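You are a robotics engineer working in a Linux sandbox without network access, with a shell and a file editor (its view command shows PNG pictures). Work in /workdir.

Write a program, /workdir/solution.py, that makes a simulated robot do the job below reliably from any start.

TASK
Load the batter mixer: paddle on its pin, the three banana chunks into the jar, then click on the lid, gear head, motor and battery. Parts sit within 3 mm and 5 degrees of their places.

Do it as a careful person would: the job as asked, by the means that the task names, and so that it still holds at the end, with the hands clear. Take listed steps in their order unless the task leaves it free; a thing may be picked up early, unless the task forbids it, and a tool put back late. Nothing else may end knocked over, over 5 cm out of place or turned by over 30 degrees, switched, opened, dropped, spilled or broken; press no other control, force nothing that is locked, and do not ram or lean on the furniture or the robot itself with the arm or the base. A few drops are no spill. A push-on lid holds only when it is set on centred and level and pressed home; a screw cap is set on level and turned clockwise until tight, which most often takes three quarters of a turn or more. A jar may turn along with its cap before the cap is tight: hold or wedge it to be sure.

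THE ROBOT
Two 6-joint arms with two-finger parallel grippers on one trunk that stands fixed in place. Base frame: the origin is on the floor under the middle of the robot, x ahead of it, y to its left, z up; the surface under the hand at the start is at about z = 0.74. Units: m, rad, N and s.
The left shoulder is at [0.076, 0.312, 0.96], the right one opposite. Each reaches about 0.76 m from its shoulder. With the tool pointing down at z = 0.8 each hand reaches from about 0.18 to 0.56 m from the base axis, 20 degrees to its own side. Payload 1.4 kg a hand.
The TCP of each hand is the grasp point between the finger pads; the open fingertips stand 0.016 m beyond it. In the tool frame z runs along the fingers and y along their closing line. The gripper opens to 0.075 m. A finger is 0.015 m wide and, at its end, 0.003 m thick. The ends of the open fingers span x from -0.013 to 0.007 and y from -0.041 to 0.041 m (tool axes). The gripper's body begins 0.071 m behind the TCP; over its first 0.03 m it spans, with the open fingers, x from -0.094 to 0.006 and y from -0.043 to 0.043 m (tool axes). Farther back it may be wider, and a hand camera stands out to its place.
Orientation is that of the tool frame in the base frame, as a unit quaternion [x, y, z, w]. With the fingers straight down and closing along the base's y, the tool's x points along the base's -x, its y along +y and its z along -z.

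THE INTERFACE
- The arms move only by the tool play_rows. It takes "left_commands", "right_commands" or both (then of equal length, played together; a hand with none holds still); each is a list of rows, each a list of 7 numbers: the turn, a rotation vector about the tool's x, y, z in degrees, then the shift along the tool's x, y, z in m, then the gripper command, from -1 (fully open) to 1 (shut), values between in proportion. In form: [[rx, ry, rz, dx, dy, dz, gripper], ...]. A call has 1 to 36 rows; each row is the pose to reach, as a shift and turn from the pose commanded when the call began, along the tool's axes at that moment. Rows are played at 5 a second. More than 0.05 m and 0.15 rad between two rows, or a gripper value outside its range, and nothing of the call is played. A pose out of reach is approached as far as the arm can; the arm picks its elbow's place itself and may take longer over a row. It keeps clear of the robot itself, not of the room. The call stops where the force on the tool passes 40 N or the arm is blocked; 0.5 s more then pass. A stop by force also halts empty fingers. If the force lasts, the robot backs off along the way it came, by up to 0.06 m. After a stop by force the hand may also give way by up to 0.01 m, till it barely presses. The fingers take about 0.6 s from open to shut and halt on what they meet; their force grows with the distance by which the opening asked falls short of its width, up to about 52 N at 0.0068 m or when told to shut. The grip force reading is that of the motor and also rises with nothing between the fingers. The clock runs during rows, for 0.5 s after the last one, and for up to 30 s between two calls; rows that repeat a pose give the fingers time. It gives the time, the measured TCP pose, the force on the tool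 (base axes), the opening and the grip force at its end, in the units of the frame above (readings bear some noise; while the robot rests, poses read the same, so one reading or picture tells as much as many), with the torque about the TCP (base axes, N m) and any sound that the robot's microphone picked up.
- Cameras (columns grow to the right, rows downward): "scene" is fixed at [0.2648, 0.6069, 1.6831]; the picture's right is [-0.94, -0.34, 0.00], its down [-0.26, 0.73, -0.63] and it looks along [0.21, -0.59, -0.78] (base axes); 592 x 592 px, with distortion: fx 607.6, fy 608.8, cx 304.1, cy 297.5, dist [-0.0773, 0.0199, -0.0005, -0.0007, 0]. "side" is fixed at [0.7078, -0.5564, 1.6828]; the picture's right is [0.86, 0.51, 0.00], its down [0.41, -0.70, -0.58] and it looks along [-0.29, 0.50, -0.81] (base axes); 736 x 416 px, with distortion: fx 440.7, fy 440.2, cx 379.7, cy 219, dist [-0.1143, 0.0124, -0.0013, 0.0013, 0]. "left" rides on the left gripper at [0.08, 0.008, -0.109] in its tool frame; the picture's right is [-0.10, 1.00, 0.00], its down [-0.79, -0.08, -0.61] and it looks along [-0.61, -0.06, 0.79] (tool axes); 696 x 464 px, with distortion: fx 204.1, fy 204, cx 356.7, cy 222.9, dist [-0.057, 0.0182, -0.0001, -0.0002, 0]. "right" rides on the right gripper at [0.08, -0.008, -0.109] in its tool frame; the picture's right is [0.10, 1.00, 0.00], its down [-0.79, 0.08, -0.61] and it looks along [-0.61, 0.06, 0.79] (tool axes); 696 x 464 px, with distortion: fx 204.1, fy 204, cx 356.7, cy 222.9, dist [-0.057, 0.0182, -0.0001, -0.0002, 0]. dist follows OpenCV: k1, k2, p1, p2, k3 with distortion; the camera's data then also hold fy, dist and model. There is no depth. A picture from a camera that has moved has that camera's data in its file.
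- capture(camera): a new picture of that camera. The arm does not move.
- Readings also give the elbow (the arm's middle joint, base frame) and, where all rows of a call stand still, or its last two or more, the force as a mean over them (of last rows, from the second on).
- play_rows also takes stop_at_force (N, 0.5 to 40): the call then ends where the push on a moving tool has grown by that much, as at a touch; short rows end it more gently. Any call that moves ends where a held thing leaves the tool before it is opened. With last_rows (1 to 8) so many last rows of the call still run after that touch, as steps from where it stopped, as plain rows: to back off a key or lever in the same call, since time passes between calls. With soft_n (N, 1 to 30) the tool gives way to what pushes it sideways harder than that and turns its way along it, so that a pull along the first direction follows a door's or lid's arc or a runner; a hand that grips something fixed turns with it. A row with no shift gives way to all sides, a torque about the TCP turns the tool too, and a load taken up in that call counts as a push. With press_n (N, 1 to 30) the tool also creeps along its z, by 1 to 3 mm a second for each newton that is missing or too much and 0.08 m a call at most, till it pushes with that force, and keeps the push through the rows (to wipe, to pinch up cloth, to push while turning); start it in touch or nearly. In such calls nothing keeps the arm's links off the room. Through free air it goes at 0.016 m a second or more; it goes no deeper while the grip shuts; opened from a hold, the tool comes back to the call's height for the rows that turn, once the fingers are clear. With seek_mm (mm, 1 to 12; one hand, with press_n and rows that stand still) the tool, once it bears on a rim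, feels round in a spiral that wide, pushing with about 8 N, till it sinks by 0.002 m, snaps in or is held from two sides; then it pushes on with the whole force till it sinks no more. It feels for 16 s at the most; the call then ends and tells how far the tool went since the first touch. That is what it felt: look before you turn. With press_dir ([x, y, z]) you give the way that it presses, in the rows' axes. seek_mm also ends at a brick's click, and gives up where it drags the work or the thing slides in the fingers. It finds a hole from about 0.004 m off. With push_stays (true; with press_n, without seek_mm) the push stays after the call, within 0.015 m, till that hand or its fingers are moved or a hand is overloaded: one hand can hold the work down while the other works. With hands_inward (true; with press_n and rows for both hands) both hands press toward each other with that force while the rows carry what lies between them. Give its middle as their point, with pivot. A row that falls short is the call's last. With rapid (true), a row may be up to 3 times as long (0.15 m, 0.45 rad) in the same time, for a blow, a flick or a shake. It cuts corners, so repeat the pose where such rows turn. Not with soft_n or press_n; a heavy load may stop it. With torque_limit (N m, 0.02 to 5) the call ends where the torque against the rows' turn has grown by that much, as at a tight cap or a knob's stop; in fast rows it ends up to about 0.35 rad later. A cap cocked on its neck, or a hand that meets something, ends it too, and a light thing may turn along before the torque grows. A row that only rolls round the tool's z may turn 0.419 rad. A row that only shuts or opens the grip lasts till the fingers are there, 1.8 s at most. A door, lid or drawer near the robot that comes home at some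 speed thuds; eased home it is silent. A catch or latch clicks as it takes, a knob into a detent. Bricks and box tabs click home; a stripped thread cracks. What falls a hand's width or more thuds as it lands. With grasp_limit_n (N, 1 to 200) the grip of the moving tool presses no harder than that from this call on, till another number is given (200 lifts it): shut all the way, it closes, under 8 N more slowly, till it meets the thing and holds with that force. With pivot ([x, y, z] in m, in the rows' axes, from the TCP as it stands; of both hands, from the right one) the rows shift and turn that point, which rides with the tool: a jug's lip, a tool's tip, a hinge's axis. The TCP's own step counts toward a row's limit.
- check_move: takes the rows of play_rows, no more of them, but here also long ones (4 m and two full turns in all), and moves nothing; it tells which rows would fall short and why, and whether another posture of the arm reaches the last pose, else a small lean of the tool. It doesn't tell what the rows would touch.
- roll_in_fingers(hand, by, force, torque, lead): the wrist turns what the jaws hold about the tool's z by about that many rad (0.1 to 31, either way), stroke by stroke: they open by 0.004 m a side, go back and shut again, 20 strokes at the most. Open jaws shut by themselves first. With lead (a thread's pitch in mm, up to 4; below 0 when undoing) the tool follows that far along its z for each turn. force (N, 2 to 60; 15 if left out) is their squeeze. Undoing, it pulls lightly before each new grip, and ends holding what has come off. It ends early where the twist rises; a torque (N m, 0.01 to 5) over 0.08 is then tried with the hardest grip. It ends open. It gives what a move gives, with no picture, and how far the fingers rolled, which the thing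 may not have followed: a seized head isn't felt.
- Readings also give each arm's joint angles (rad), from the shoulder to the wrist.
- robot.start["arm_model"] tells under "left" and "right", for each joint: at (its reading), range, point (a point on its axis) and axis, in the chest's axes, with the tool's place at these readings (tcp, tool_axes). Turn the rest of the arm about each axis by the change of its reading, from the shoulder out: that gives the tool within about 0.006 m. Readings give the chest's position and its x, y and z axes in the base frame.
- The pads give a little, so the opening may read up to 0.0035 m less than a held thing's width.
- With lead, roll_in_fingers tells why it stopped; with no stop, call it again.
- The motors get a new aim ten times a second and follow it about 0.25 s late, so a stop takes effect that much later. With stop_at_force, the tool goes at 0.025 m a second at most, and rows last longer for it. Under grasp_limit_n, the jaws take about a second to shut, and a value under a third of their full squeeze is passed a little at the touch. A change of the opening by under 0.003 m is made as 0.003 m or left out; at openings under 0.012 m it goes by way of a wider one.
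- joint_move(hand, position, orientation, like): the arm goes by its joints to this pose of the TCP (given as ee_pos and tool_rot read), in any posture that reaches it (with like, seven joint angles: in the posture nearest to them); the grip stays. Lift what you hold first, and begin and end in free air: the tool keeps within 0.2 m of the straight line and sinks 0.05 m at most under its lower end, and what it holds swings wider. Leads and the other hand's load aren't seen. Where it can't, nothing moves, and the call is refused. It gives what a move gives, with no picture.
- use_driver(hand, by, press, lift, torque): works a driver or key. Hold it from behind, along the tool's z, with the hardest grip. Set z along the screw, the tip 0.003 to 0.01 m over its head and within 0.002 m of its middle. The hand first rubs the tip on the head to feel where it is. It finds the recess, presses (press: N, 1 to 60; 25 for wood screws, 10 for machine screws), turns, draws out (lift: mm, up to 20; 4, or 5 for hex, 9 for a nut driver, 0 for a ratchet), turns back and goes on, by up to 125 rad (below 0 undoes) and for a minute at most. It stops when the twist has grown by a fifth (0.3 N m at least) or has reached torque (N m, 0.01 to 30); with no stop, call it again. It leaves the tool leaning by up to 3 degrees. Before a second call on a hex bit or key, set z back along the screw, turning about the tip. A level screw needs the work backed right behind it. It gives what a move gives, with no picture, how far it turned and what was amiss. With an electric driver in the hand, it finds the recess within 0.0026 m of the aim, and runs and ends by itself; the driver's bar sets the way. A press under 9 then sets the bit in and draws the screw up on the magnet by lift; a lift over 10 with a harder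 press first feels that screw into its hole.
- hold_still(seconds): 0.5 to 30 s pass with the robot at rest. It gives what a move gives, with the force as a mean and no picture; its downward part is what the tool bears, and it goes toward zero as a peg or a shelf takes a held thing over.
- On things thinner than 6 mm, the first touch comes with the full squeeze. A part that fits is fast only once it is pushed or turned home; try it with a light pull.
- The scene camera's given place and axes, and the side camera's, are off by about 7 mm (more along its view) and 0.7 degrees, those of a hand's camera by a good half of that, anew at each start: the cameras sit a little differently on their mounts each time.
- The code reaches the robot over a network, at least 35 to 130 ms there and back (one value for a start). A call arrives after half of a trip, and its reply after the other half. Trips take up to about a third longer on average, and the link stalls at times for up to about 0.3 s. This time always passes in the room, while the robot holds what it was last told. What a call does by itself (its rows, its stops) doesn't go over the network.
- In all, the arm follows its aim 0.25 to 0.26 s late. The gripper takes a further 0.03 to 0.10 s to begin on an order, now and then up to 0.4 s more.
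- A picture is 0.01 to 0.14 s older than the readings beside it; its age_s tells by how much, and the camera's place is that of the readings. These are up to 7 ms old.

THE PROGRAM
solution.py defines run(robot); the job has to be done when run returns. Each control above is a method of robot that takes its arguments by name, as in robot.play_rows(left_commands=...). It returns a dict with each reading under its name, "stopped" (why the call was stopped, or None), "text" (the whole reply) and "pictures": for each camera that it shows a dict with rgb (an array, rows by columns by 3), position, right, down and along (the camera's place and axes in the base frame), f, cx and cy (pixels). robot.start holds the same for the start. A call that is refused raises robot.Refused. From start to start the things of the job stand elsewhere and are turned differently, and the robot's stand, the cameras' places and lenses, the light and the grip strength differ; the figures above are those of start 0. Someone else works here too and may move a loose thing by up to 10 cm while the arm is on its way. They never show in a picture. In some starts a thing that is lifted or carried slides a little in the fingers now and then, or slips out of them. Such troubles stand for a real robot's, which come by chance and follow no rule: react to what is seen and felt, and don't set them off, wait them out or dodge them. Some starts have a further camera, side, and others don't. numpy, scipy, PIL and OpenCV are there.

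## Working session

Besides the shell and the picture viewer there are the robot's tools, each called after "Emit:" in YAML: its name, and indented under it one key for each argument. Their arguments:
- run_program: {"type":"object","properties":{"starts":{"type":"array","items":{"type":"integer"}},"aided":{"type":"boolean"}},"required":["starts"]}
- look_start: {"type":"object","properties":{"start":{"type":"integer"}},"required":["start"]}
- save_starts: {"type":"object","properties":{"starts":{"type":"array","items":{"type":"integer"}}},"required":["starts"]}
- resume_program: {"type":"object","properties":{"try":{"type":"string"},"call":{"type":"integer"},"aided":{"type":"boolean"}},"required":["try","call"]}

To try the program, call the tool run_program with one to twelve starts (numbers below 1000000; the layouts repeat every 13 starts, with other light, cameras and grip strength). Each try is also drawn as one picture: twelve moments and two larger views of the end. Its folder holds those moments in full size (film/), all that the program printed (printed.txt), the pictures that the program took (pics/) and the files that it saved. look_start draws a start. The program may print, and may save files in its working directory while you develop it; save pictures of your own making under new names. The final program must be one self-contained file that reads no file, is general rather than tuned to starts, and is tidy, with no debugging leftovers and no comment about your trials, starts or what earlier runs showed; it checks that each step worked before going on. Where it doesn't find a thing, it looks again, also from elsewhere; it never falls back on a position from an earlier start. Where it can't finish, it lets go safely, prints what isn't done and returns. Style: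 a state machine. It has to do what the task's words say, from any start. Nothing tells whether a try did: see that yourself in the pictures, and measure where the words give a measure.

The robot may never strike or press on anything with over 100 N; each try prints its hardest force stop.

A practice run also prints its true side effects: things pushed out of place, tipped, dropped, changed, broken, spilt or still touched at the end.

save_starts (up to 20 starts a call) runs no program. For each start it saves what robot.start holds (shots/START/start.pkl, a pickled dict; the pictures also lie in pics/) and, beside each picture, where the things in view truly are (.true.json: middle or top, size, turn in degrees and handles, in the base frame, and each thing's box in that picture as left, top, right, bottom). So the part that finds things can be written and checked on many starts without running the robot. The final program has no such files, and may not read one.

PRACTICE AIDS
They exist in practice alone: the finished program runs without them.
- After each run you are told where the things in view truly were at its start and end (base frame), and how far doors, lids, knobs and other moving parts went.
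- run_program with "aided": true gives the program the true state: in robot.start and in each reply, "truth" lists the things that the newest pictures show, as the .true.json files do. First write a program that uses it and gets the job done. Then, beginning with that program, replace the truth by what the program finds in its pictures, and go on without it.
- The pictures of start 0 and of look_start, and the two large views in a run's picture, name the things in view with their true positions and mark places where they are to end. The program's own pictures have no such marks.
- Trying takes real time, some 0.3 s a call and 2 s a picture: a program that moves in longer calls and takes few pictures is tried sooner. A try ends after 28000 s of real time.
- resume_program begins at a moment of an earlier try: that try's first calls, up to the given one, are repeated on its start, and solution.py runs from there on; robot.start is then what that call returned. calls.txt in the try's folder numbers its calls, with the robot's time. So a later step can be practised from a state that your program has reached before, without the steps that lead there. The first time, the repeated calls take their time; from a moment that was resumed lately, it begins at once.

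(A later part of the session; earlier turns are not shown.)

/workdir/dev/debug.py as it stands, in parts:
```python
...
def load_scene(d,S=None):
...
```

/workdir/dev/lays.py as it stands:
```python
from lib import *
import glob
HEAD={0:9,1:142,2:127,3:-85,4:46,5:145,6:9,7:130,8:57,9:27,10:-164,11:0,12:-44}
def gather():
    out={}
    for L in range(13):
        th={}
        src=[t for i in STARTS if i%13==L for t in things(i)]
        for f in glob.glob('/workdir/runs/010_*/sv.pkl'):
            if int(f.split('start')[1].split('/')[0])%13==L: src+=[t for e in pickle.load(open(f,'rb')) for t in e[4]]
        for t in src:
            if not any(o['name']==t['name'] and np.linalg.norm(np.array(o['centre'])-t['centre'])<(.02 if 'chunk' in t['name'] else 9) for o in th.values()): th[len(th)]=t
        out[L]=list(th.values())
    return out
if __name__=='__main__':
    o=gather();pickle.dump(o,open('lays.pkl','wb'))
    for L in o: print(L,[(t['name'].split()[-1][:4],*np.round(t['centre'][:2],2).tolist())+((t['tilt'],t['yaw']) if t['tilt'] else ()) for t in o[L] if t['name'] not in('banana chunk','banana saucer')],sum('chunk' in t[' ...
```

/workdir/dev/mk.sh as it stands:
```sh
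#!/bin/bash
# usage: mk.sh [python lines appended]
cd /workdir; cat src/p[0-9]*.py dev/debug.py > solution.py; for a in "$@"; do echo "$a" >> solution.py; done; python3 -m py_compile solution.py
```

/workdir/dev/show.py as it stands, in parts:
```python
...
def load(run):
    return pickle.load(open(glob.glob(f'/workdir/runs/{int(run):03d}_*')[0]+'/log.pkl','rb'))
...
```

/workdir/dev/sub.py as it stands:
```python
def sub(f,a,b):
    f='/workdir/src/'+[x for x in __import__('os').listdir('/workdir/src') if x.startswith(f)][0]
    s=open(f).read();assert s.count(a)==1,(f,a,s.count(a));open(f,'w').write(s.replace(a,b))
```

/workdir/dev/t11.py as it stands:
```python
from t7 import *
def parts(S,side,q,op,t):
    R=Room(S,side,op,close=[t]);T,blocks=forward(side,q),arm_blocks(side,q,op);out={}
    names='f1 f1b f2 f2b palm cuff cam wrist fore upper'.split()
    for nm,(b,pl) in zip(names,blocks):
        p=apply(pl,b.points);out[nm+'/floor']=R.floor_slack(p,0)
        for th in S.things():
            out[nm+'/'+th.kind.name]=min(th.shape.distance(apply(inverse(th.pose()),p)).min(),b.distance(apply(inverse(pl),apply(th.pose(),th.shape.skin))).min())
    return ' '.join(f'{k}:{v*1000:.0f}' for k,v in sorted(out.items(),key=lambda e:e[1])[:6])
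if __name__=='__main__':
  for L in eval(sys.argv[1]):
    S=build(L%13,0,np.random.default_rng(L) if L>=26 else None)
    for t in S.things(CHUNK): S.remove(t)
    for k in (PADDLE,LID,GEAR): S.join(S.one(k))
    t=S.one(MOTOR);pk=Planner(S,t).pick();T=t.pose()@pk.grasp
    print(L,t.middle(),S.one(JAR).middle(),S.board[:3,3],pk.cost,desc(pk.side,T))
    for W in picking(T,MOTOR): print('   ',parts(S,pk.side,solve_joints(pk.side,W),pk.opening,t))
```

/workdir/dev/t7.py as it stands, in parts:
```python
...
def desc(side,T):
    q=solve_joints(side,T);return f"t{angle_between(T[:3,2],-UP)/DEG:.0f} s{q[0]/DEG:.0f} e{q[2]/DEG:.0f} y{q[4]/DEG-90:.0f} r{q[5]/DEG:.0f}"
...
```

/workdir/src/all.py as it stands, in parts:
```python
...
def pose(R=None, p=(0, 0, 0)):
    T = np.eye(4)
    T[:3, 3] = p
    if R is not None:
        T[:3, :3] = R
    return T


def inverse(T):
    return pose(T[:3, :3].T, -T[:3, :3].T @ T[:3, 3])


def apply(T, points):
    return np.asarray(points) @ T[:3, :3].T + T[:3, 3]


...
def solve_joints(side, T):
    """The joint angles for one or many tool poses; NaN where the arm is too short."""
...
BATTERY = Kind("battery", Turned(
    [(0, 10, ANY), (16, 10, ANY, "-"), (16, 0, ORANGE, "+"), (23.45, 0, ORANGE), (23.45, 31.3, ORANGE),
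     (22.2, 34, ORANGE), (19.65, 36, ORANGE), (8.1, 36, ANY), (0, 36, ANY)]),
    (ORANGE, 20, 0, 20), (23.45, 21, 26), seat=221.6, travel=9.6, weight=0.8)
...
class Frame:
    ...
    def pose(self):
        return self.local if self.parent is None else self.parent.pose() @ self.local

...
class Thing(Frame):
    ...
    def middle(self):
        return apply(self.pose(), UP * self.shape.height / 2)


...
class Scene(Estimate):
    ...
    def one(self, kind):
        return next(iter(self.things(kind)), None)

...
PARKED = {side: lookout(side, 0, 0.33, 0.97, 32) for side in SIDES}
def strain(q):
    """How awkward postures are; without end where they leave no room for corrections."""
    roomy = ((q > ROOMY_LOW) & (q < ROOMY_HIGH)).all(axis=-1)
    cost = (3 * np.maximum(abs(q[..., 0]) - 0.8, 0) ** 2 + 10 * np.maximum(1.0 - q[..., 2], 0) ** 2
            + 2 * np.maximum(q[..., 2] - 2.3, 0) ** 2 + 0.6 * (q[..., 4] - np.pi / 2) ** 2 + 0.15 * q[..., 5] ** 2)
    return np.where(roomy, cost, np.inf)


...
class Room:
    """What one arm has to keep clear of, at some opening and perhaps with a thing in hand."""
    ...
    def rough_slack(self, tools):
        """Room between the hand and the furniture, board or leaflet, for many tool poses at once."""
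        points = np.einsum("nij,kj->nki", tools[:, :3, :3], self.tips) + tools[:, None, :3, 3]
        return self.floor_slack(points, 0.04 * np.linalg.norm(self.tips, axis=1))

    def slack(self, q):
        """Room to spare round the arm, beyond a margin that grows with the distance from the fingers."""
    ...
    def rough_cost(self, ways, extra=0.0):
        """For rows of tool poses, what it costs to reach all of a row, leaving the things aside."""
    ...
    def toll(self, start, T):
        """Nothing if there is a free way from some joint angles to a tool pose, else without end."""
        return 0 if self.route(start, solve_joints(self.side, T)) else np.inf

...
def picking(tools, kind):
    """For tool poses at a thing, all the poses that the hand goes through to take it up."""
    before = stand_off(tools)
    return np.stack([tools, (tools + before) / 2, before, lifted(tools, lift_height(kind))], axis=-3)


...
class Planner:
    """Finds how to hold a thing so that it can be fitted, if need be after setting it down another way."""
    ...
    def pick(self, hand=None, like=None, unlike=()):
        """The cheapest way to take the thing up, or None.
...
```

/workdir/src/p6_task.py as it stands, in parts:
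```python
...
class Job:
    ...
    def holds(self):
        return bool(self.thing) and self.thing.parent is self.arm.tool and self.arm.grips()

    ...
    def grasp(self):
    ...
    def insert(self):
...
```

View /workdir/runs/045_start5228/film.png

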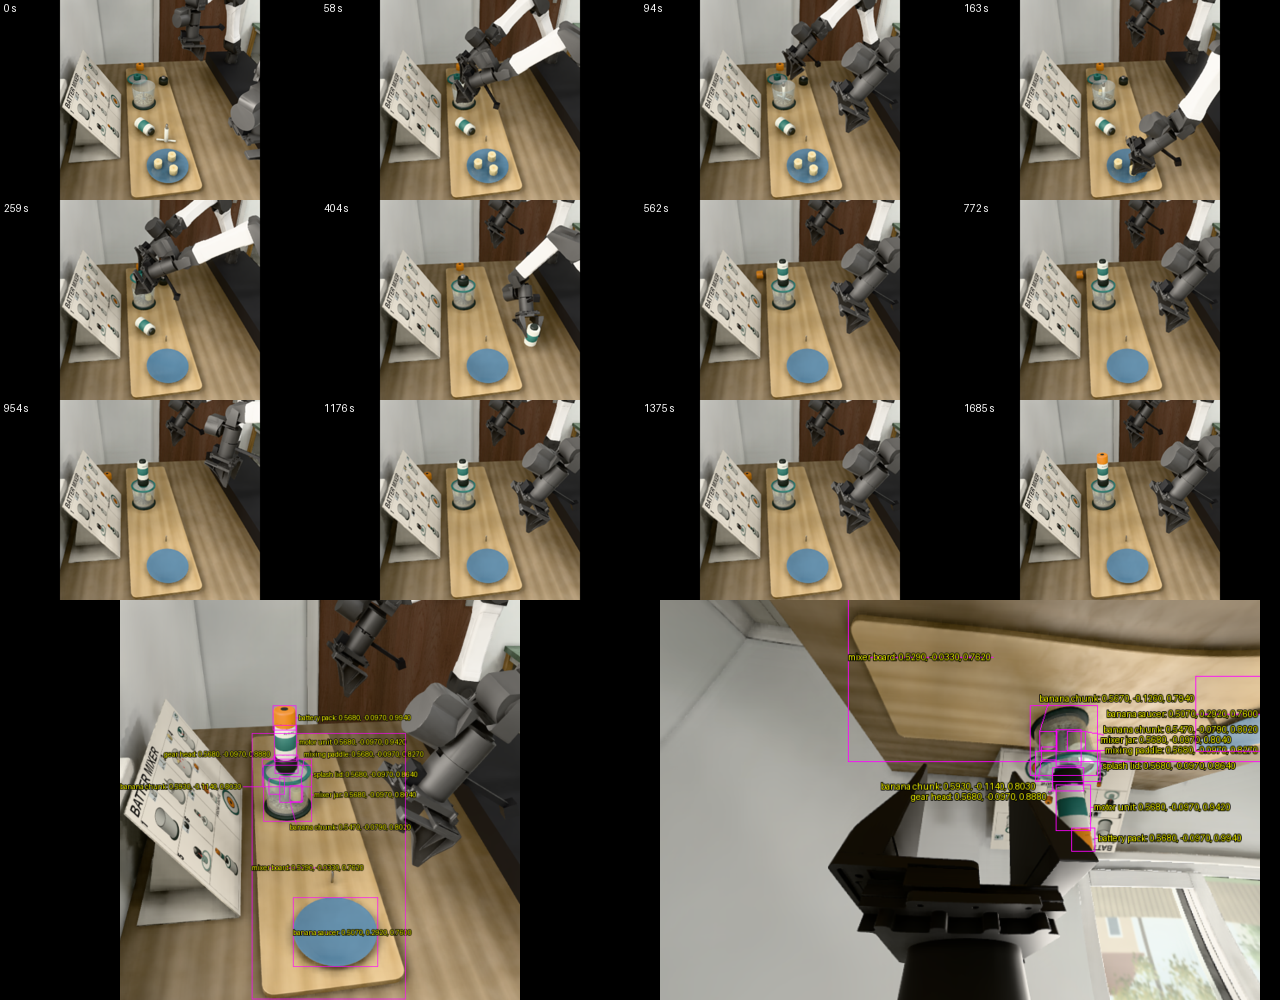

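```bash
cd /workdir/dev; ls ../runs/045_start5228/*.pkl | tr '\n' ' '; cat > /tmp/q1.py <<'E'
import sys;sys.path.insert(0,'/workdir/dev')
from rp import *
from t11 import parts,desc
for n in (6,11,35):
    S=load_scene(pickle.load(open(f'/workdir/runs/045_start5228/state{n}_choose.pkl','rb'))['scene']);t=S.one(BATTERY);print(n,t.middle(),t.pose()[:3,2],apply(inverse(S.board),t.middle()),S.leaflet)
    P=Planner(S,t);tools,grasp,sk=P.holds();ways=picking(tools,BATTERY);room=Room(S,'right',BATTERY.opening,others=[PARKED['left']],close=[t])
    r=room.rough_cost(ways,0);print(len(tools),np.isfinite(r).sum(),np.isfinite(r+P.fitting['right'][grasp]).sum())
    st=np.isfinite(strain(solve_joints('right',ways))).all(axis=1);print(' reach',st.sum())
    for i in np.flatnonzero(st)[np.argsort(r[st])][:5]:
        print('  ',r[i],desc('right',tools[i]),np.round(room.rough_slack(tools[i:i+1])*1000),[round(room.slack(q)*1000) for q in solve_joints('right',ways[i])],room.toll(PARKED['right'],ways[i,2]),parts(S,'right',solve_joints('right',tools[i]),BATTERY.opening,t))
E
OMP_NUM_THREADS=1 python3 /tmp/q1.py
```

```text
../runs/045_start5228/calls.pkl ../runs/045_start5228/pics.pkl ../runs/045_start5228/state112_choose.pkl ../runs/045_start5228/state11_choose.pkl ../runs/045_start5228/state11_recover.pkl ../runs/045_start5228/state14_choose.pkl ../runs/045_start5228/state14_recover.pkl ../runs/045_start5228/state24_choose.pkl ../runs/045_start5228/state24_recover.pkl ../runs/045_start5228/state35_choose.pkl ../runs/045_start5228/state35_recover.pkl ../runs/045_start5228/state39_choose.pkl ../runs/045_start5228/state67_carry.pkl ../runs/045_start5228/state6_choose.pkl ../runs/045_start5228/state6_recover.pkl ../runs/045_start5228/state92_insert.pkl 6 [ 0.8 -0.4  0.8] [0. 0. 1.] [ 0.2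 -0.3  0. ] 0.0360000000000007
6696 0 0
 reach 195
   inf t55 s-7 e35 y-5 r-4 [-10.] [-10, 7, 27, 11] 0 cam/floor:-4 f1/floor:6 f2/floor:6 f2/battery:10 f1/battery:10 f1b/battery:10
   inf t55 s-5 e35 y4 r3 [-10.] [-10, 7, 27, 11] 0 cam/floor:-4 f1/floor:6 f2/floor:6 f1/battery:10 f2/battery:10 f2b/battery:10
   inf t55 s-7 e40 y-5 r-4 [-12.] [-12, 10, 31, 11] 0 cam/floor:-7 f1/floor:9 f2/floor:9 f2/battery:10 f1/battery:10 f2b/battery:11
   inf t55 s-9 e34 y-15 r-11 [-12.] [-12, 10, 32, 11] 0 cam/floor:-7 f1/floor:9 f2/floor:9 f1/battery:10 f2/battery:10 f1b/battery:10
   inf t55 s-3 e35 y14 r10 [-12.] [-12, 10, 22, 11] 0 cam/floor:-7 f1/floor:9 f2/floor:9 f1/battery:10 f2/battery:10 f1b/battery:10
11 [ 0.8 -0.4  0.8] [0. 0. 1.] [ 0.2 -0.3  0. ] 0.034000000000000696
6696 0 0
 reach 203
   inf t55 s-7 e38 y-5 r-4 [-10.] [-10, 7, 27, 11] 0 cam/floor:-4 f1/floor:6 f2/floor:6 f1/battery:10 f1b/battery:10 f2/battery:10
   inf t55 s-8 e32 y-15 r-11 [-10.] [-10, 7, 27, 11] 0 cam/floor:-4 f1/floor:6 f2/floor:6 f1/battery:10 f2/battery:10 f2b/battery:10
   inf t55 s-3 e33 y14 r10 [-10.] [-10, 7, 20, 11] 0 cam/floor:-4 f1/floor:6 f2/floor:6 f1/battery:10 f2/battery:10 f2b/battery:10
   inf t55 s-5 e38 y4 r3 [-10.] [-10, 7, 27, 11] 0 cam/floor:-4 f1/floor:6 f2/floor:6 f1/battery:10 f2/battery:10 f1b/battery:10
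   inf t55 s-7 e42 y-5 r-4 [-13.] [-13, 10, 31, 11] 0 cam/floor:-7 f1/floor:9 f2/floor:9 f1/battery:10 f2/battery:10 f1b/battery:11
35 [ 0.8 -0.4  0.8] [-0. -0.  1.] [ 0.2 -0.3  0. ] 0.030000000000000693
6696 0 0
 reach 187
   inf t55 s-5 e32 y4 r3 [-8.] [-8, 5, 28, 11] 0 cam/floor:-3 f2/floor:5 f1/floor:5 f1/battery:10 f2/battery:10 f1b/battery:10
   inf t55 s-7 e31 y-6 r-4 [-8.] [-8, 5, 27, 11] 0 cam/floor:-2 f2/floor:5 f1/floor:5 f1/battery:10 f1b/battery:10 f2/battery:10
   inf t55 s-3 e31 y14 r10 [-11.] [-11, 8, 21, 11] 0 cam/floor:-6 f2/floor:7 f1/floor:8 f1/battery:10 f2/battery:10 f1b/battery:10
   inf t55 s-5 e37 y4 r3 [-11.] [-11, 8, 31, 11] 0 cam/floor:-5 f2/floor:7 f1/floor:8 f1/battery:10 f2/battery:10 f2b/battery:10
   inf t55 s-7 e37 y-6 r-4 [-11.] [-11, 8, 32, 11] 0 cam/floor:-5 f2/floor:8 f1/floor:8 f1/battery:10 f2/battery:10 f1b/battery:11
```

```bash
cd /workdir/dev; PYTHONPATH=. python3 -c "
from sub import sub
sub('p2','(23.45, 21, 26)','(23.45, 21, 26, 30)')"
export OMP_NUM_THREADS=1; timeout 400 python3 t7.py 'range(13)' | sed 's/ [0-9]*s$//' > /tmp/t7b.txt; wc -l /tmp/t7?.txt; diff /tmp/t7a.txt /tmp/t7b.txt; cat > /tmp/q2.py <<'E'
import sys;sys.path.insert(0,'/workdir/dev')
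from rp import *
for n in (6,11,14,24,35):
    S=load_scene(pickle.load(open(f'/workdir/runs/045_start5228/state{n}_choose.pkl','rb'))['scene']);t=S.one(BATTERY);p=Planner(S,t).pick();print(n,p and (p.cost,p.staged,p.grasp[2,3]))
E
python3 /tmp/q2.py
```

```text
  104 /tmp/t7a.txt
  104 /tmp/t7b.txt
  208 total
64c64
< L7 batte [ 61 -17] | right c0.7 sk0 th55 h29 [t55 s12 e102 y-2 r-2] sl2 R1 -> [t55 s36 e67 y-2 r-1] R3 V d0.22 a91 R1
---
> L7 batte [ 61 -17] | right c0.5 sk0 th55 h30 [t55 s12 e101 y-2 r-2] sl3 R1 -> [t55 s36 e65 y-2 r-1] R3 V d0.22 a91 R1
71c71
< L8 motor [ 62 -10] | right c6.8 sk9 th133 h42 [t44 s11 e42 y-35 r-16] sl-1 R3 -> STAGE[t43 s59 e101 y-1 r-0] R3 at[33 16 76]h60 | left c0.4 sk0 th65 h45 [t25 s8 e117 y-23 r66] sl5 R1 -> [t65 s46 e85 y4 r2] R3 V d0.22 a85 R1
---
> L8 motor [ 62 -10] | right c6.9 sk9 th133 h42 [t44 s11 e42 y-35 r-16] sl-1 R3 -> STAGE[t43 s59 e101 y-1 r-0] R3 at[33 16 76]h60 | left c0.4 sk0 th65 h45 [t25 s8 e117 y-23 r66] sl5 R1 -> [t65 s46 e85 y4 r2] R3 V d0.22 a85 R1
6 (np.float64(11.40067082251692), False, np.float64(0.03573576436351045))
11 (np.float64(11.068402486002691), False, np.float64(0.03573576436351045))
14 (np.float64(10.947810714604195), False, np.float64(0.03573576436351045))
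24 (np.float64(11.037199490084943), False, np.float64(0.03573576436351045))
35 (np.float64(14.987977404928143), False, np.float64(0.035735764363510336))
```

```bash
cd /workdir/dev; export OMP_NUM_THREADS=1; ONLY='04[24]_*' timeout 500 python3 sv.py | cut -c1-200; cd ..; dev/mk.sh; awk 'length>120' src/p*.py; python3 -c "
for s in (500,513,526,501,502,503,504,505,506,507,508,510): print(s,s%13,end='; ')"
```

```text
403 L0 7s  jar 0.67/6 pad 0.74/8 ban 0.80/10 ban 0.73/11 ban 0.73/9 lid 0.78/4 gea 0.75/6/2 mot 0.81/7/1h6 bat 0.92/3/0 sau 0.62/8
404 L1 7s  jar 0.71/4 pad 0.84/4 ban 0.82/6 ban 0.80/8 ban 0.83/7 lid 0.83/7 gea 0.80/11/0 mot 0.86/8/0h142 bat 0.84/13/0 sau 0.58/7
405 L2 7s  jar 0.79/4 pad 0.78/8 ban 0.84/7 ban 0.82/9 ban 0.73/10 lid 0.77/3 gea 0.79/3/1 mot 0.78/8/-0h127 bat 0.92/4/0 sau 0.56/9
5228 L2 5s  jar 0.79/1 pad 0.79/2 ban 0.82/2 ban 0.80/2 ban 0.80/3 lid 0.80/3 gea 0.82/2/0 mot 0.81/3/-0h128 bat 0.97/2/0 sau 0.58/2
406 L3 7s  jar 0.71/1 pad 0.80/4 ban 0.82/4 ban 0.77/5 ban 0.80/5 lid 0.77/3 gea 0.82/3/0 mot 0.90/2/0h-86 bat 0.76/5/-0 sau 0.61/4
407 L4 7s  jar 0.75/2 pad 0.80/2 ban 0.82/2 ban 0.81/3 ban 0.83/3 lid 0.81/2 gea 0.78/2/0 mot 0.83/2/-0h-132 bat 0.95/3/0 sau 0.62/2
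408 L5 7s  jar 0.80/12 pad 0.86/15 ban 0.85/19 ban 0.82/17 ban 0.79/17 lid 0.86/6 gea 0.77/4/-1 mot 0.85/9/0h147 bat 0.84/4/2 sau 0.63/17
409 L6 7s  jar 0.72/8 pad 0.83/9 ban 0.76/9 ban 0.80/8 ban 0.58/8 lid 0.75/7 gea 0.75/8/0 mot 0.75/8/-1h9 bat 0.87/8/0 sau 0.61/8
5284 L6 5s  jar 0.71/39 pad 0.69/36 ban 0.60/27 ban 0.60/30 ban 0.60/37 lid 0.65/24 gea 0.76/12/0 NO-motor bat 0.79/19/1 sau 0.49/46
410 L7 7s  jar 0.70/17 pad 0.83/19 ban 0.77/24 ban 0.74/22 ban 0.71/24 lid 0.74/17 gea 0.76/19/0 mot 0.74/19/-0h128 bat 0.87/21/0 sau 0.64/23
411 L8 6s  jar 0.72/2 pad 0.80/4 ban 0.82/8 ban 0.77/10 ban 0.79/7 lid 0.80/9 gea 0.78/12/-2 mot 0.69/4/-0h56 bat 0.90/8/0 sau 0.56/10
412 L9 5s  jar 0.78/2 pad 0.83/1 ban 0.85/2 ban 0.90/1 ban 0.78/2 lid 0.85/6 gea 0.85/8/0 mot 0.84/4/0h-153 bat 0.86/6/0 sau 0.59/2
5326 L9 6s  jar 0.73/2 pad 0.84/4 ban 0.86/6 ban 0.84/5 ban 0.79/6 lid 0.86/6 gea 0.88/10/0 mot 0.87/3/-0h-153 bat 0.89/7/1 sau 0.51/7
413 L10 6s  jar 0.76/5 pad 0.79/1 ban 0.74/2 ban 0.62/3 ban 0.67/3 lid 0.84/15 gea 0.82/17/3 mot 0.86/11/-1h-164 bat 0.78/21/-1 sau 0.62/4
5340 L10 6s  jar 0.67/5 pad 0.78/4 ban 0.72/3 ban 0.71/5 ban 0.69/4 lid 0.78/14 gea 0.86/16/0 mot 0.87/10/-0h-164 bat 0.75/22/-2 sau 0.62/5
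415 L12 6s  jar 0.68/6 pad 0.64/4 ban 0.77/4 ban 0.77/4 ban 0.64/6 lid 0.83/11 gea 0.81/10/0 mot 0.80/9/0h-45 bat 0.93/11/0 sau 0.64/4
500 6; 513 6; 526 6; 501 7; 502 8; 503 9; 504 10; 505 11; 506 12; 507 0; 508 1; 510 3; 
```

Emit:
run_program:
  starts: [500,513,501,502,503,504,505,506,507,508,510,511]
  aided: true

```text
start 500: the program ran to its end; ended at 701 s after 502 calls; force stops 0; side effects: none; picture: runs/046_start500/film.png
truly, at the start (base frame, m): mixer jar middle [0.528, 0.062, 0.804], turned -162.0 degrees; mixing paddle middle [0.54, 0.25, 0.8], turned -15.0 degrees; banana chunk middle [0.54, 0.406, 0.772], turned -90.0 degrees; banana chunk middle [0.535, 0.347, 0.772], turned -40.0 degrees; banana chunk middle [0.589, 0.372, 0.772], turned 10.0 degrees; splash lid middle [0.571, -0.191, 0.771], turned -69.0 degrees; gear head middle [0.495, -0.346, 0.776], turned -90.0 degrees; motor unit middle [0.665, 0.045, 0.777], turned 9.0 degrees; battery pack middle [0.571, -0.351, 0.772], turned -1.0 degrees; mixer board middle [0.57, 0.05, 0.762], turned -90.0 degrees; banana saucer middle [0.555, 0.375, 0.76], turned -90.0 degrees
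truly, at the end (base frame, m): mixer jar middle [0.522, 0.024, 0.804], turned -162.0 degrees; mixing paddle middle [0.521, 0.024, 0.827], turned -70.0 degrees; banana chunk middle [0.528, 0.048, 0.799], turned 179.0 degrees; banana chunk middle [0.545, 0.022, 0.793], turned -98.0 degrees; banana chunk middle [0.49, 0.024, 0.793], turned -81.0 degrees; splash lid middle [0.522, 0.024, 0.864], turned -41.0 degrees; gear head middle [0.522, 0.024, 0.888], turned -51.0 degrees; motor unit middle [0.522, 0.024, 0.942], turned 179.0 degrees; battery pack middle [0.522, 0.024, 0.994], turned 28.0 degrees; banana saucer middle [0.555, 0.375, 0.76], turned -90.0 degrees; mixer board middle [0.57, 0.05, 0.762], turned -90.0 degrees
The mixer is loaded and put together.
left to do 0 calls 502 real 1648

start 513: the program ran to its end; ended at 685 s after 480 calls; force stops 0; side effects: none; picture: runs/046_start513/film.png
truly, at the start (base frame, m): mixer jar middle [0.528, 0.062, 0.804], turned -162.0 degrees; mixing paddle middle [0.54, 0.25, 0.8], turned -15.0 degrees; banana chunk middle [0.54, 0.406, 0.772], turned -90.0 degrees; banana chunk middle [0.535, 0.347, 0.772], turned -40.0 degrees; banana chunk middle [0.589, 0.372, 0.772], turned 10.0 degrees; splash lid middle [0.571, -0.191, 0.771], turned -69.0 degrees; gear head middle [0.495, -0.346, 0.776], turned -90.0 degrees; motor unit middle [0.665, 0.045, 0.777], turned 9.0 degrees; battery pack middle [0.571, -0.351, 0.772], turned -1.0 degrees; banana saucer middle [0.555, 0.375, 0.76], turned -90.0 degrees; mixer board middle [0.57, 0.05, 0.762], turned -90.0 degrees
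truly, at the end (base frame, m): mixer jar middle [0.501, 0.031, 0.804], turned -162.0 degrees; mixing paddle middle [0.501, 0.031, 0.827], turned -81.0 degrees; banana chunk middle [0.524, 0.008, 0.793], turned -132.0 degrees; banana chunk middle [0.522, 0.045, 0.794], turned -122.0 degrees; banana chunk middle [0.481, 0.04, 0.793], turned -7.0 degrees; splash lid middle [0.501, 0.031, 0.864], turned -39.0 degrees; gear head middle [0.501, 0.031, 0.888], turned -51.0 degrees; motor unit middle [0.501, 0.031, 0.942], turned -144.0 degrees; battery pack middle [0.501, 0.031, 0.994], turned 37.0 degrees; banana saucer middle [0.555, 0.375, 0.76], turned -90.0 degrees; mixer board middle [0.57, 0.05, 0.762], turned -90.0 degrees
The mixer is loaded and put together.
left to do 0 calls 480 real 1531

start 501: the program ran to its end; ended at 618 s after 443 calls; force stops 0; side effects: none; picture: runs/046_start501/film.png
truly, at the start (base frame, m): mixer jar middle [0.546, 0.055, 0.804], turned 118.0 degrees; mixing paddle middle [0.48, 0.26, 0.8], turned -12.0 degrees; banana chunk middle [0.473, 0.415, 0.772], turned -87.0 degrees; banana chunk middle [0.471, 0.356, 0.772], turned -37.0 degrees; banana chunk middle [0.524, 0.384, 0.772], turned 13.0 degrees; splash lid middle [0.477, -0.225, 0.771], turned -87.0 degrees; gear head middle [0.494, -0.353, 0.776], turned -44.0 degrees; motor unit middle [0.589, -0.079, 0.777], turned 133.0 degrees; battery pack middle [0.611, -0.174, 0.772], turned -55.0 degrees; mixer board middle [0.519, 0.061, 0.762], turned -87.0 degrees; banana saucer middle [0.489, 0.385, 0.76], turned -87.0 degrees
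truly, at the end (base frame, m): mixer jar middle [0.546, 0.055, 0.804], turned 118.0 degrees; mixing paddle middle [0.546, 0.055, 0.827], turned -29.0 degrees; banana chunk middle [0.523, 0.037, 0.794], turned 162.0 degrees; banana chunk middle [0.554, 0.025, 0.794], turned 1.0 degrees; banana chunk middle [0.566, 0.073, 0.794], turned 10.0 degrees; splash lid middle [0.546, 0.055, 0.864], turned -68.0 degrees; gear head middle [0.546, 0.055, 0.888], turned -12.0 degrees; motor unit middle [0.546, 0.055, 0.942], turned 165.0 degrees; battery pack middle [0.546, 0.055, 0.994], turned -32.0 degrees; banana saucer middle [0.49, 0.385, 0.76], turned -87.0 degrees; mixer board middle [0.519, 0.061, 0.762], turned -87.0 degrees
The mixer is loaded and put together.
left to do 0 calls 443 real 1434

start 502: the program ran to its end; ended at 649 s after 493 calls; force stops 0; side effects: none; picture: runs/046_start502/film.png
truly, at the start (base frame, m): mixer jar middle [0.497, -0.138, 0.804], turned 178.0 degrees; mixing paddle middle [0.49, 0.1, 0.8], turned -15.0 degrees; banana chunk middle [0.49, 0.256, 0.772], turned -90.0 degrees; banana chunk middle [0.485, 0.197, 0.772], turned -40.0 degrees; banana chunk middle [0.539, 0.222, 0.772], turned 10.0 degrees; splash lid middle [0.465, -0.384, 0.771], turned -90.0 degrees; gear head middle [0.435, -0.548, 0.77], turned -140.0 degrees; motor unit middle [0.621, -0.1, 0.777], turned 78.0 degrees; battery pack middle [0.637, -0.389, 0.772], turned -40.0 degrees; mixer board middle [0.52, -0.1, 0.762], turned -90.0 degrees; banana saucer middle [0.505, 0.225, 0.76], turned -90.0 degrees
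truly, at the end (base frame, m): mixer jar middle [0.498, -0.138, 0.804], turned 178.0 degrees; mixing paddle middle [0.498, -0.139, 0.827], turned -54.0 degrees; banana chunk middle [0.482, -0.16, 0.794], turned -127.0 degrees; banana chunk middle [0.523, -0.137, 0.794], turned 28.0 degrees; banana chunk middle [0.469, -0.13, 0.799], turned -49.0 degrees; splash lid middle [0.498, -0.138, 0.864], turned -57.0 degrees; gear head middle [0.498, -0.138, 0.888], turned -39.0 degrees; motor unit middle [0.498, -0.138, 0.942], turned 109.0 degrees; battery pack middle [0.498, -0.138, 0.994], turned -19.0 degrees; banana saucer middle [0.505, 0.225, 0.76], turned -90.0 degrees; mixer board middle [0.52, -0.1, 0.762], turned -90.0 degrees
The mixer is loaded and put together.
left to do 0 calls 493 real 1389

start 503: the program ran to its end; ended at 661 s after 540 calls; force stops 0; side effects: none; picture: runs/046_start503/film.png
truly, at the start (base frame, m): mixer jar middle [0.506, -0.036, 0.804], turned -117.0 degrees; mixing paddle middle [0.485, 0.147, 0.8], turned -16.0 degrees; banana chunk middle [0.489, 0.303, 0.772], turned -91.0 degrees; banana chunk middle [0.483, 0.245, 0.772], turned -41.0 degrees; banana chunk middle [0.537, 0.268, 0.772], turned 9.0 degrees; splash lid middle [0.448, -0.336, 0.771], turned -91.0 degrees; gear head middle [0.607, -0.423, 0.776], turned -174.0 degrees; motor unit middle [0.502, -0.162, 0.777], turned -155.0 degrees; battery pack middle [0.565, -0.313, 0.772], turned -133.0 degrees; banana saucer middle [0.503, 0.272, 0.76], turned -91.0 degrees
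truly, at the end (base frame, m): mixer jar middle [0.506, -0.036, 0.804], turned -117.0 degrees; mixing paddle middle [0.506, -0.035, 0.827], turned -39.0 degrees; banana chunk middle [0.505, -0.063, 0.794], turned -41.0 degrees; banana chunk middle [0.482, -0.017, 0.802], turned -80.0 degrees; banana chunk middle [0.52, -0.011, 0.793], turned -28.0 degrees; splash lid middle [0.506, -0.036, 0.864], turned -62.0 degrees; gear head middle [0.506, -0.036, 0.888], turned -137.0 degrees; motor unit middle [0.506, -0.036, 0.942], turned 0.0 degrees; battery pack middle [0.506, -0.036, 0.994], turned -103.0 degrees; banana saucer middle [0.503, 0.272, 0.76], turned -91.0 degrees; mixer board middle [0.51, -0.053, 0.762], turned -91.0 degrees
The mixer is loaded and put together.
left to do 0 calls 540 real 1468

start 504: the program ran to its end; ended at 596 s after 486 calls; force stops 0; side effects: none; picture: runs/046_start504/film.png
truly, at the start (base frame, m): mixer jar middle [0.557, 0.056, 0.804], turned 25.0 degrees; mixing paddle middle [0.532, 0.197, 0.8], turned -17.0 degrees; banana chunk middle [0.537, 0.353, 0.772], turned -92.0 degrees; banana chunk middle [0.53, 0.294, 0.772], turned -42.0 degrees; banana chunk middle [0.585, 0.317, 0.772], turned 8.0 degrees; splash lid middle [0.507, -0.304, 0.771], turned 26.0 degrees; gear head middle [0.65, -0.362, 0.776], turned -29.0 degrees; motor unit middle [0.531, -0.16, 0.777], turned -166.0 degrees; battery pack middle [0.527, -0.473, 0.763], turned -54.0 degrees; mixer board middle [0.554, -0.004, 0.762], turned -92.0 degrees; banana saucer middle [0.551, 0.321, 0.76], turned -92.0 degrees
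truly, at the end (base frame, m): mixer jar middle [0.559, 0.056, 0.804], turned 25.0 degrees; mixing paddle middle [0.559, 0.057, 0.827], turned -51.0 degrees; banana chunk middle [0.563, 0.081, 0.793], turned -159.0 degrees; banana chunk middle [0.531, 0.06, 0.798], turned -110.0 degrees; banana chunk middle [0.589, 0.046, 0.798], turned -19.0 degrees; splash lid middle [0.559, 0.056, 0.864], turned 65.0 degrees; gear head middle [0.559, 0.056, 0.888], turned 18.0 degrees; motor unit middle [0.559, 0.056, 0.942], turned 146.0 degrees; battery pack middle [0.559, 0.056, 0.994], turned -167.0 degrees; banana saucer middle [0.551, 0.321, 0.76], turned -92.0 degrees; mixer board middle [0.554, -0.004, 0.762], turned -92.0 degrees
Setback: the banana chunk is not between the fingers
The mixer is loaded and put together.
left to do 0 calls 486 real 1335

start 505: the program ran to its end; ended at 586 s after 429 calls; force stops 0; side effects: none; picture: runs/046_start505/film.png
truly, at the start (base frame, m): mixer jar middle [0.582, -0.118, 0.804], turned -120.0 degrees; mixing paddle middle [0.484, 0.118, 0.8], turned -12.0 degrees; banana chunk middle [0.477, 0.274, 0.772], turned -87.0 degrees; banana chunk middle [0.474, 0.215, 0.772], turned -37.0 degrees; banana chunk middle [0.527, 0.243, 0.772], turned 13.0 degrees; splash lid middle [0.473, -0.284, 0.771], turned 92.0 degrees; gear head middle [0.578, -0.389, 0.776], turned -176.0 degrees; motor unit middle [0.574, -0.259, 0.777], turned -141.0 degrees; battery pack middle [0.467, -0.404, 0.772], turned 94.0 degrees; banana saucer middle [0.493, 0.244, 0.76], turned -87.0 degrees; mixer board middle [0.522, -0.08, 0.762], turned -87.0 degrees
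truly, at the end (base frame, m): mixer jar middle [0.583, -0.118, 0.804], turned -120.0 degrees; mixing paddle middle [0.583, -0.118, 0.827], turned -49.0 degrees; banana chunk middle [0.557, -0.12, 0.797], turned -154.0 degrees; banana chunk middle [0.586, -0.148, 0.798], turned -49.0 degrees; banana chunk middle [0.611, -0.119, 0.794], turned 39.0 degrees; splash lid middle [0.583, -0.118, 0.864], turned 113.0 degrees; gear head middle [0.583, -0.118, 0.888], turned -136.0 degrees; motor unit middle [0.583, -0.118, 0.942], turned 148.0 degrees; battery pack middle [0.583, -0.118, 0.994], turned 137.0 degrees; banana saucer middle [0.493, 0.244, 0.76], turned -87.0 degrees; mixer board middle [0.523, -0.08, 0.762], turned -87.0 degrees
The mixer is loaded and put together.
left to do 0 calls 429 real 1321

start 506: the program ran to its end; ended at 515 s after 382 calls; force stops 0; side effects: none; picture: runs/046_start506/film.png
truly, at the start (base frame, m): mixer jar middle [0.54, 0.091, 0.804], turned -46.0 degrees; mixing paddle middle [0.484, 0.254, 0.8], turned -16.0 degrees; banana chunk middle [0.486, 0.41, 0.772], turned -91.0 degrees; banana chunk middle [0.48, 0.351, 0.772], turned -41.0 degrees; banana chunk middle [0.534, 0.376, 0.772], turned 9.0 degrees; splash lid middle [0.431, -0.26, 0.771], turned -171.0 degrees; gear head middle [0.567, -0.223, 0.776], turned -138.0 degrees; motor unit middle [0.597, -0.125, 0.777], turned -47.0 degrees; battery pack middle [0.539, -0.365, 0.772], turned -174.0 degrees; mixer board middle [0.511, 0.054, 0.762], turned -91.0 degrees; banana saucer middle [0.5, 0.379, 0.76], turned -91.0 degrees
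truly, at the end (base frame, m): mixer jar middle [0.54, 0.092, 0.804], turned -47.0 degrees; mixing paddle middle [0.539, 0.091, 0.827], turned -68.0 degrees; banana chunk middle [0.516, 0.093, 0.793], turned -111.0 degrees; banana chunk middle [0.567, 0.077, 0.797], turned -75.0 degrees; banana chunk middle [0.552, 0.115, 0.794], turned -84.0 degrees; splash lid middle [0.54, 0.092, 0.864], turned -140.0 degrees; gear head middle [0.54, 0.092, 0.888], turned -108.0 degrees; motor unit middle [0.54, 0.092, 0.942], turned -151.0 degrees; battery pack middle [0.54, 0.092, 0.994], turned -152.0 degrees; banana saucer middle [0.501, 0.379, 0.76], turned -91.0 degrees; mixer board middle [0.511, 0.054, 0.762], turned -91.0 degrees
The mixer is loaded and put together.
left to do 0 calls 382 real 1205

start 507: the program ran to its end; ended at 528 s after 386 calls; force stops 0; side effects: none; picture: runs/046_start507/film.png
truly, at the start (base frame, m): mixer jar middle [0.564, 0.035, 0.804], turned 48.0 degrees; mixing paddle middle [0.529, 0.207, 0.8], turned -15.0 degrees; banana chunk middle [0.528, 0.363, 0.772], turned -90.0 degrees; banana chunk middle [0.524, 0.304, 0.772], turned -40.0 degrees; banana chunk middle [0.578, 0.33, 0.772], turned 10.0 degrees; splash lid middle [0.508, -0.277, 0.771], turned -90.0 degrees; gear head middle [0.497, -0.394, 0.776], turned -120.0 degrees; motor unit middle [0.679, -0.1, 0.777], turned 9.0 degrees; battery pack middle [0.504, -0.121, 0.772], turned -42.0 degrees; mixer board middle [0.561, 0.007, 0.762], turned -90.0 degrees; banana saucer middle [0.544, 0.332, 0.76], turned -90.0 degrees
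truly, at the end (base frame, m): mixer jar middle [0.564, 0.034, 0.804], turned 48.0 degrees; mixing paddle middle [0.564, 0.034, 0.827], turned -20.0 degrees; banana chunk middle [0.595, 0.04, 0.798], turned -136.0 degrees; banana chunk middle [0.55, 0.061, 0.797], turned -52.0 degrees; banana chunk middle [0.573, 0.004, 0.794], turned 106.0 degrees; splash lid middle [0.564, 0.034, 0.864], turned -60.0 degrees; gear head middle [0.564, 0.034, 0.888], turned -70.0 degrees; motor unit middle [0.564, 0.034, 0.942], turned -173.0 degrees; battery pack middle [0.564, 0.035, 0.995], turned -29.0 degrees; banana saucer middle [0.544, 0.332, 0.76], turned -90.0 degrees; mixer board middle [0.561, 0.008, 0.762], turned -90.0 degrees
The mixer is loaded and put together.
left to do 0 calls 386 real 1230

start 508: the program ran to its end; ended at 721 s after 573 calls; force stops 0; side effects: none; picture: runs/046_start508/film.png
truly, at the start (base frame, m): mixer jar middle [0.54, 0.006, 0.804], turned 0.0 degrees; mixing paddle middle [0.492, 0.187, 0.8], turned -16.0 degrees; banana chunk middle [0.494, 0.343, 0.772], turned -91.0 degrees; banana chunk middle [0.488, 0.285, 0.772], turned -41.0 degrees; banana chunk middle [0.543, 0.309, 0.772], turned 9.0 degrees; splash lid middle [0.46, -0.296, 0.771], turned -91.0 degrees; gear head middle [0.49, -0.434, 0.776], turned 25.0 degrees; motor unit middle [0.592, -0.184, 0.777], turned 142.0 degrees; battery pack middle [0.591, -0.367, 0.772], turned 159.0 degrees; banana saucer middle [0.509, 0.312, 0.76], turned -91.0 degrees
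truly, at the end (base frame, m): mixer jar middle [0.541, 0.006, 0.804], turned 0.0 degrees; mixing paddle middle [0.541, 0.007, 0.827], turned -16.0 degrees; banana chunk middle [0.556, -0.02, 0.794], turned -47.0 degrees; banana chunk middle [0.531, 0.038, 0.794], turned -32.0 degrees; banana chunk middle [0.512, 0.001, 0.799], turned 133.0 degrees; splash lid middle [0.541, 0.006, 0.864], turned -60.0 degrees; gear head middle [0.541, 0.006, 0.888], turned 69.0 degrees; motor unit middle [0.541, 0.006, 0.942], turned -1.0 degrees; battery pack middle [0.541, 0.006, 0.994], turned -158.0 degrees; banana saucer middle [0.509, 0.312, 0.76], turned -91.0 degrees; mixer board middle [0.519, -0.013, 0.762], turned -91.0 degrees
The mixer is loaded and put together.
left to do 0 calls 573 real 1679

start 510: the program ran to its end; ended at 571 s after 461 calls; force stops 0; side effects: none; picture: runs/046_start510/film.png
truly, at the start (base frame, m): mixer jar middle [0.505, 0.12, 0.804], turned -42.0 degrees; mixing paddle middle [0.486, 0.298, 0.8], turned -14.0 degrees; banana chunk middle [0.484, 0.454, 0.772], turned -89.0 degrees; banana chunk middle [0.48, 0.395, 0.772], turned -39.0 degrees; banana chunk middle [0.533, 0.421, 0.772], turned 11.0 degrees; splash lid middle [0.467, -0.186, 0.771], turned -89.0 degrees; gear head middle [0.586, -0.147, 0.776], turned 66.0 degrees; motor unit middle [0.532, -0.067, 0.777], turned -89.0 degrees; battery pack middle [0.581, -0.345, 0.767], turned 107.0 degrees; mixer board middle [0.518, 0.099, 0.762], turned -89.0 degrees; banana saucer middle [0.499, 0.423, 0.76], turned -89.0 degrees
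truly, at the end (base frame, m): mixer jar middle [0.506, 0.12, 0.804], turned -42.0 degrees; mixing paddle middle [0.506, 0.12, 0.827], turned -55.0 degrees; banana chunk middle [0.476, 0.123, 0.794], turned -108.0 degrees; banana chunk middle [0.533, 0.114, 0.794], turned -54.0 degrees; banana chunk middle [0.506, 0.152, 0.798], turned 77.0 degrees; splash lid middle [0.506, 0.12, 0.864], turned -59.0 degrees; gear head middle [0.506, 0.12, 0.888], turned 64.0 degrees; motor unit middle [0.506, 0.12, 0.942], turned -130.0 degrees; battery pack middle [0.506, 0.12, 0.994], turned -168.0 degrees; banana saucer middle [0.499, 0.424, 0.76], turned -89.0 degrees; mixer board middle [0.519, 0.099, 0.762], turned -89.0 degrees
The mixer is loaded and put together.
left to do 0 calls 461 real 1328

start 511: the program ran to its end; ended at 548 s after 412 calls; force stops 0; side effects: none; picture: runs/046_start511/film.png
truly, at the start (base frame, m): mixer jar middle [0.566, -0.007, 0.804], turned -28.0 degrees; mixing paddle middle [0.487, 0.202, 0.8], turned -15.0 degrees; banana chunk middle [0.487, 0.358, 0.772], turned -90.0 degrees; banana chunk middle [0.482, 0.299, 0.772], turned -40.0 degrees; banana chunk middle [0.536, 0.324, 0.772], turned 10.0 degrees; splash lid middle [0.446, -0.173, 0.771], turned -13.0 degrees; gear head middle [0.443, -0.394, 0.776], turned -90.0 degrees; motor unit middle [0.623, -0.178, 0.777], turned 139.0 degrees; battery pack middle [0.61, -0.37, 0.772], turned -1.0 degrees; mixer board middle [0.518, 0.002, 0.762], turned -90.0 degrees; banana saucer middle [0.502, 0.327, 0.76], turned -90.0 degrees
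truly, at the end (base frame, m): mixer jar middle [0.566, -0.007, 0.804], turned -28.0 degrees; mixing paddle middle [0.566, -0.007, 0.827], turned -68.0 degrees; banana chunk middle [0.591, -0.008, 0.794], turned -77.0 degrees; banana chunk middle [0.538, 0.006, 0.797], turned -84.0 degrees; banana chunk middle [0.562, -0.037, 0.799], turned -44.0 degrees; splash lid middle [0.566, -0.007, 0.864], turned 9.0 degrees; gear head middle [0.566, -0.007, 0.888], turned -45.0 degrees; motor unit middle [0.566, -0.007, 0.942], turned 151.0 degrees; battery pack middle [0.566, -0.007, 0.994], turned 42.0 degrees; banana saucer middle [0.502, 0.327, 0.76], turned -90.0 degrees; mixer board middle [0.518, 0.002, 0.762], turned -90.0 degrees
The mixer is loaded and put together.
left to do 0 calls 412 real 1251
```

```bash
cd /workdir; awk '/== aim battery/{f=1} f' runs/046_start507/log.txt | cut -c1-220 | tail -50; echo; grep -c "heard" runs/046_start*/log.txt; grep -h "board \[" runs/046_start500/log.txt runs/046_start513/log.txt runs/046_start501/log.txt| cut -c1-120
```

```text
     battery ok 0.94  off [-1.51  0.97 15.61] tilt 0.5
     settle 2 calls [ 0.3  0.  -0.2] lag [-0.   0.1 -1.4  0.6  0.   0.6]
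  pic106 #360 left TRUE d[-1.  0.] foot236 tilt1 jar[0.564, 0.035, 0.804]
  pic107 #361 right TRUE d[-1.  0.] foot236 tilt1 jar[0.564, 0.035, 0.804]
     hold q0.91 slid 0.3mm 0.2deg w45.9 off [-0.46  0.   14.02] tilt 0.6
     jar ok 0.79 e[ -3.7 -13.9  65.2] tl0/0 
     jar ok 0.86 e[ -3.9 -13.8  65.2] tl0/0 
     battery ok 0.93  off [-0.57  0.36 13.65] tilt 0.8
== insert battery #361 t=499 real=1134
   #362 l n2 F[-5.2  3.  -2.6] w45.9 g51.4 off [-0.69 -0.16 11.64] tilt 0.6 
   #363 l n2 F[-5.4  2.2 -2. ] w45.9 g52.2 off [-0.71  0.13  9.26] tilt 0.4 
   #364 l n2 F[-4.8  1.9 -0.1] w45.9 g51.7 off [-0.07 -0.19  7.57] tilt 0.3 
   #365 l n2 F[-6.7  4.  -2.2] w45.9 g52.3 off [-0.09 -0.44  6.83] tilt 0.3 
   #366 l n2 F[-5.8  2.8  1.3] w45.9 g52.2 off [-0.31 -0.96  6.66] tilt 0.3 
   #367 l n2 F[-7.4  4.8  0.1] w45.9 g52.1 off [ 0.04 -1.01  6.11] tilt 0.3 
   #368 l n4 F[-7.5  3.2 -0.4] w45.9 g52.2 off [ 0.34 -0.7   6.37] tilt 0.2 
   #369 l n2 F[-3.9  2.3  2.6] w45.9 g51.6 off [-0.13 -0.92  6.16] tilt 0.4 
  pic108 #370 left TRUE d[0. 0.] foot230 tilt0 jar[0.564, 0.035, 0.804]
  pic109 #371 right TRUE d[0. 0.] foot230 tilt0 jar[0.564, 0.035, 0.804]
     hold q0.91 slid 0.4mm 0.1deg w45.9 off [-0.07 -1.02  6.48] tilt 0.5
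     jar ok 0.71 e[ -3.8 -14.1  65.2] tl0/0 
     jar ok 0.81 e[ -3.6 -14.   65.2] tl0/0 
     battery ok 0.95  off [-0.06 -0.65  7.46] tilt 0.5
== press battery #371 t=507 real=1169
   #372 l n6 F[-4.9  2.6  7.7] w45.9 g52.1 off [-0.43 -0.36  4.4 ] tilt 0.8 
   #373 l n6 F[-3.3  2.2 12. ] w45.9 g51.7 off [-1.76 -0.22  1.17] tilt 1.3 
   #374 l n6 F[-5.   2.8 14.7] w45.9 g52.1 off [-2.35  1.01 -1.7 ] tilt 1.7 
   #375 l n7 F[-0.2  0.7 17.8] w45.9 g52.2 off [-2.58  0.11 -5.44] tilt 2.0 heard: snap
   #376 l n6 F[-2.4  2.   1.9] w45.9 g51.4 off [ 0.15 -0.9  -0.03] tilt 0.9 
== release battery #376 t=517 real=1209
   #377 l n1 F[-1.5  0.7  0.5] w67.0 g0.0  
   #378 l n8 F[ 6.5 -2.   1.4] w67.0 g0.0  
== inspect battery #378 t=520 real=1215
  pic110 #379 left TRUE d[0. 1.] foot222 tilt1 jar[0.564, 0.034, 0.804]
  pic111 #380 right TRUE d[0. 1.] foot222 tilt1 jar[0.564, 0.034, 0.804]
     jar ok 0.85 e[ -3.7 -13.4  65.2] tl0/0 
     jar ok 0.85 e[ -3.5 -13.5  65.2] tl0/0 
     battery ok 0.89 e[ -5.7 -13.2  -0.6] tl0/1 
     battery ok 0.76 e[ -3.9 -14.5  -1.7] tl1/1 
  pic112 #383 left 
     jar ok 0.74 e[ -2.9 -13.7  78.5] tl0/0 
  pic113 #384 right 
     jar ok 0.68 e[ -3.3 -13.3  78.4] tl0/0 
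     board [0.557, -0.008] -1.7 table -0.004 leaflet 0.004 [([0.561, 0.008, 0.762], -90.0)]
== choose  #384 t=527 real=1226
== finish  #384 t=527 real=1226
  pic114 #385 left 
  pic115 #386 right 
     jar ok 0.73 e[ -3.  -13.   78.5] tl0/0 
     jar ok 0.70 e[ -3.  -13.   78.5] tl0/0 

runs/046_start500/log.txt:4
runs/046_start501/log.txt:4
runs/046_start502/log.txt:4
runs/046_start503/log.txt:4
runs/046_start504/log.txt:4
runs/046_start505/log.txt:4
runs/046_start506/log.txt:4
runs/046_start507/log.txt:4
runs/046_start508/log.txt:4
runs/046_start510/log.txt:4
runs/046_start511/log.txt:4
runs/046_start513/log.txt:4
     board [0.57, 0.048] 0.5 table -0.004 leaflet 0.012 [([0.57, 0.05, 0.762], -90.0)]
     board [0.565, 0.054] 1.1 table -0.002 leaflet 0.010 [([0.57, 0.05, 0.762], -90.0)]
     board [0.562, 0.056] 0.6 table -0.000 leaflet 0.008 [([0.57, 0.05, 0.762], -90.0)]
     board [0.561, 0.058] 0.7 table -0.002 leaflet -0.014 [([0.57, 0.05, 0.762], -90.0)]
     board [0.565, 0.058] 1.1 table -0.002 leaflet 0.006 [([0.57, 0.05, 0.762], -90.0)]
     board [0.565, 0.058] 1.6 table -0.002 leaflet -0.002 [([0.57, 0.05, 0.762], -90.0)]
     board [0.578, 0.056] 0.5 table -0.002 leaflet 0.020 [([0.57, 0.05, 0.762], -90.0)]
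     board [0.567, 0.056] 0.2 table -0.002 leaflet 0.018 [([0.57, 0.05, 0.762], -90.0)]
     board [0.564, 0.058] 0.2 table -0.002 leaflet 0.020 [([0.57, 0.05, 0.762], -90.0)]
     board [0.567, 0.056] 0.2 table -0.000 leaflet 0.004 [([0.57, 0.05, 0.762], -90.0)]
     board [0.567, 0.058] 0.7 table -0.002 leaflet 0.018 [([0.57, 0.05, 0.762], -90.0)]
     board [0.569, 0.058] 0.9 table -0.002 leaflet 0.020 [([0.57, 0.05, 0.762], -90.0)]
     board [0.522, 0.052] 0.2 table -0.010 leaflet 0.022 [([0.519, 0.061, 0.762], -87.0)]
     board [0.518, 0.046] 0.9 table -0.012 leaflet 0.004 [([0.519, 0.061, 0.762], -87.0)]
     board [0.518, 0.042] 0.9 table -0.012 leaflet 0.006 [([0.519, 0.061, 0.762], -87.0)]
     board [0.521, 0.04] 1.3 table -0.010 leaflet -0.030 [([0.519, 0.061, 0.762], -87.0)]
     board [0.518, 0.04] 0.9 table -0.010 leaflet -0.006 [([0.519, 0.061, 0.762], -87.0)]
     board [0.516, 0.04] 0.6 table -0.010 leaflet -0.030 [([0.519, 0.061, 0.762], -87.0)]
```

```bash
cd /workdir; cat src/p[0-9]*.py > solution.py; cp solution.py /tmp/final_b.py; python3 -m py_compile solution.py && echo compiled; python3 -m pyflakes solution.py 2>&1 | head; grep -n "open(\|pickle\|truth\|Dbg\|imwrite\|TODO" solution.py; awk 'length>120' solution.py; wc -l solution.py; python3 - <<'E'
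import ast,re,collections
s=open('/workdir/solution.py').read();t=ast.parse(s)
names=[n.name for n in ast.walk(t) if isinstance(n,(ast.FunctionDef,ast.ClassDef))]
for n in t.body:
    if isinstance(n,ast.Assign):
        names+=[x.id for tg in n.targets for x in ast.walk(tg) if isinstance(x,ast.Name)]
print('used once only:',[n for n in set(names) if len(re.findall(r'\b'+n+r'\b',s))<2])
print([(k,k%13) for k in range(6100,6100+14*12,14)])
E
```

```text
compiled
python3.13: No module named pyflakes
2290 solution.py
used once only: []
[(6100, 3), (6114, 4), (6128, 5), (6142, 6), (6156, 7), (6170, 8), (6184, 9), (6198, 10), (6212, 11), (6226, 12), (6240, 0), (6254, 1)]
```

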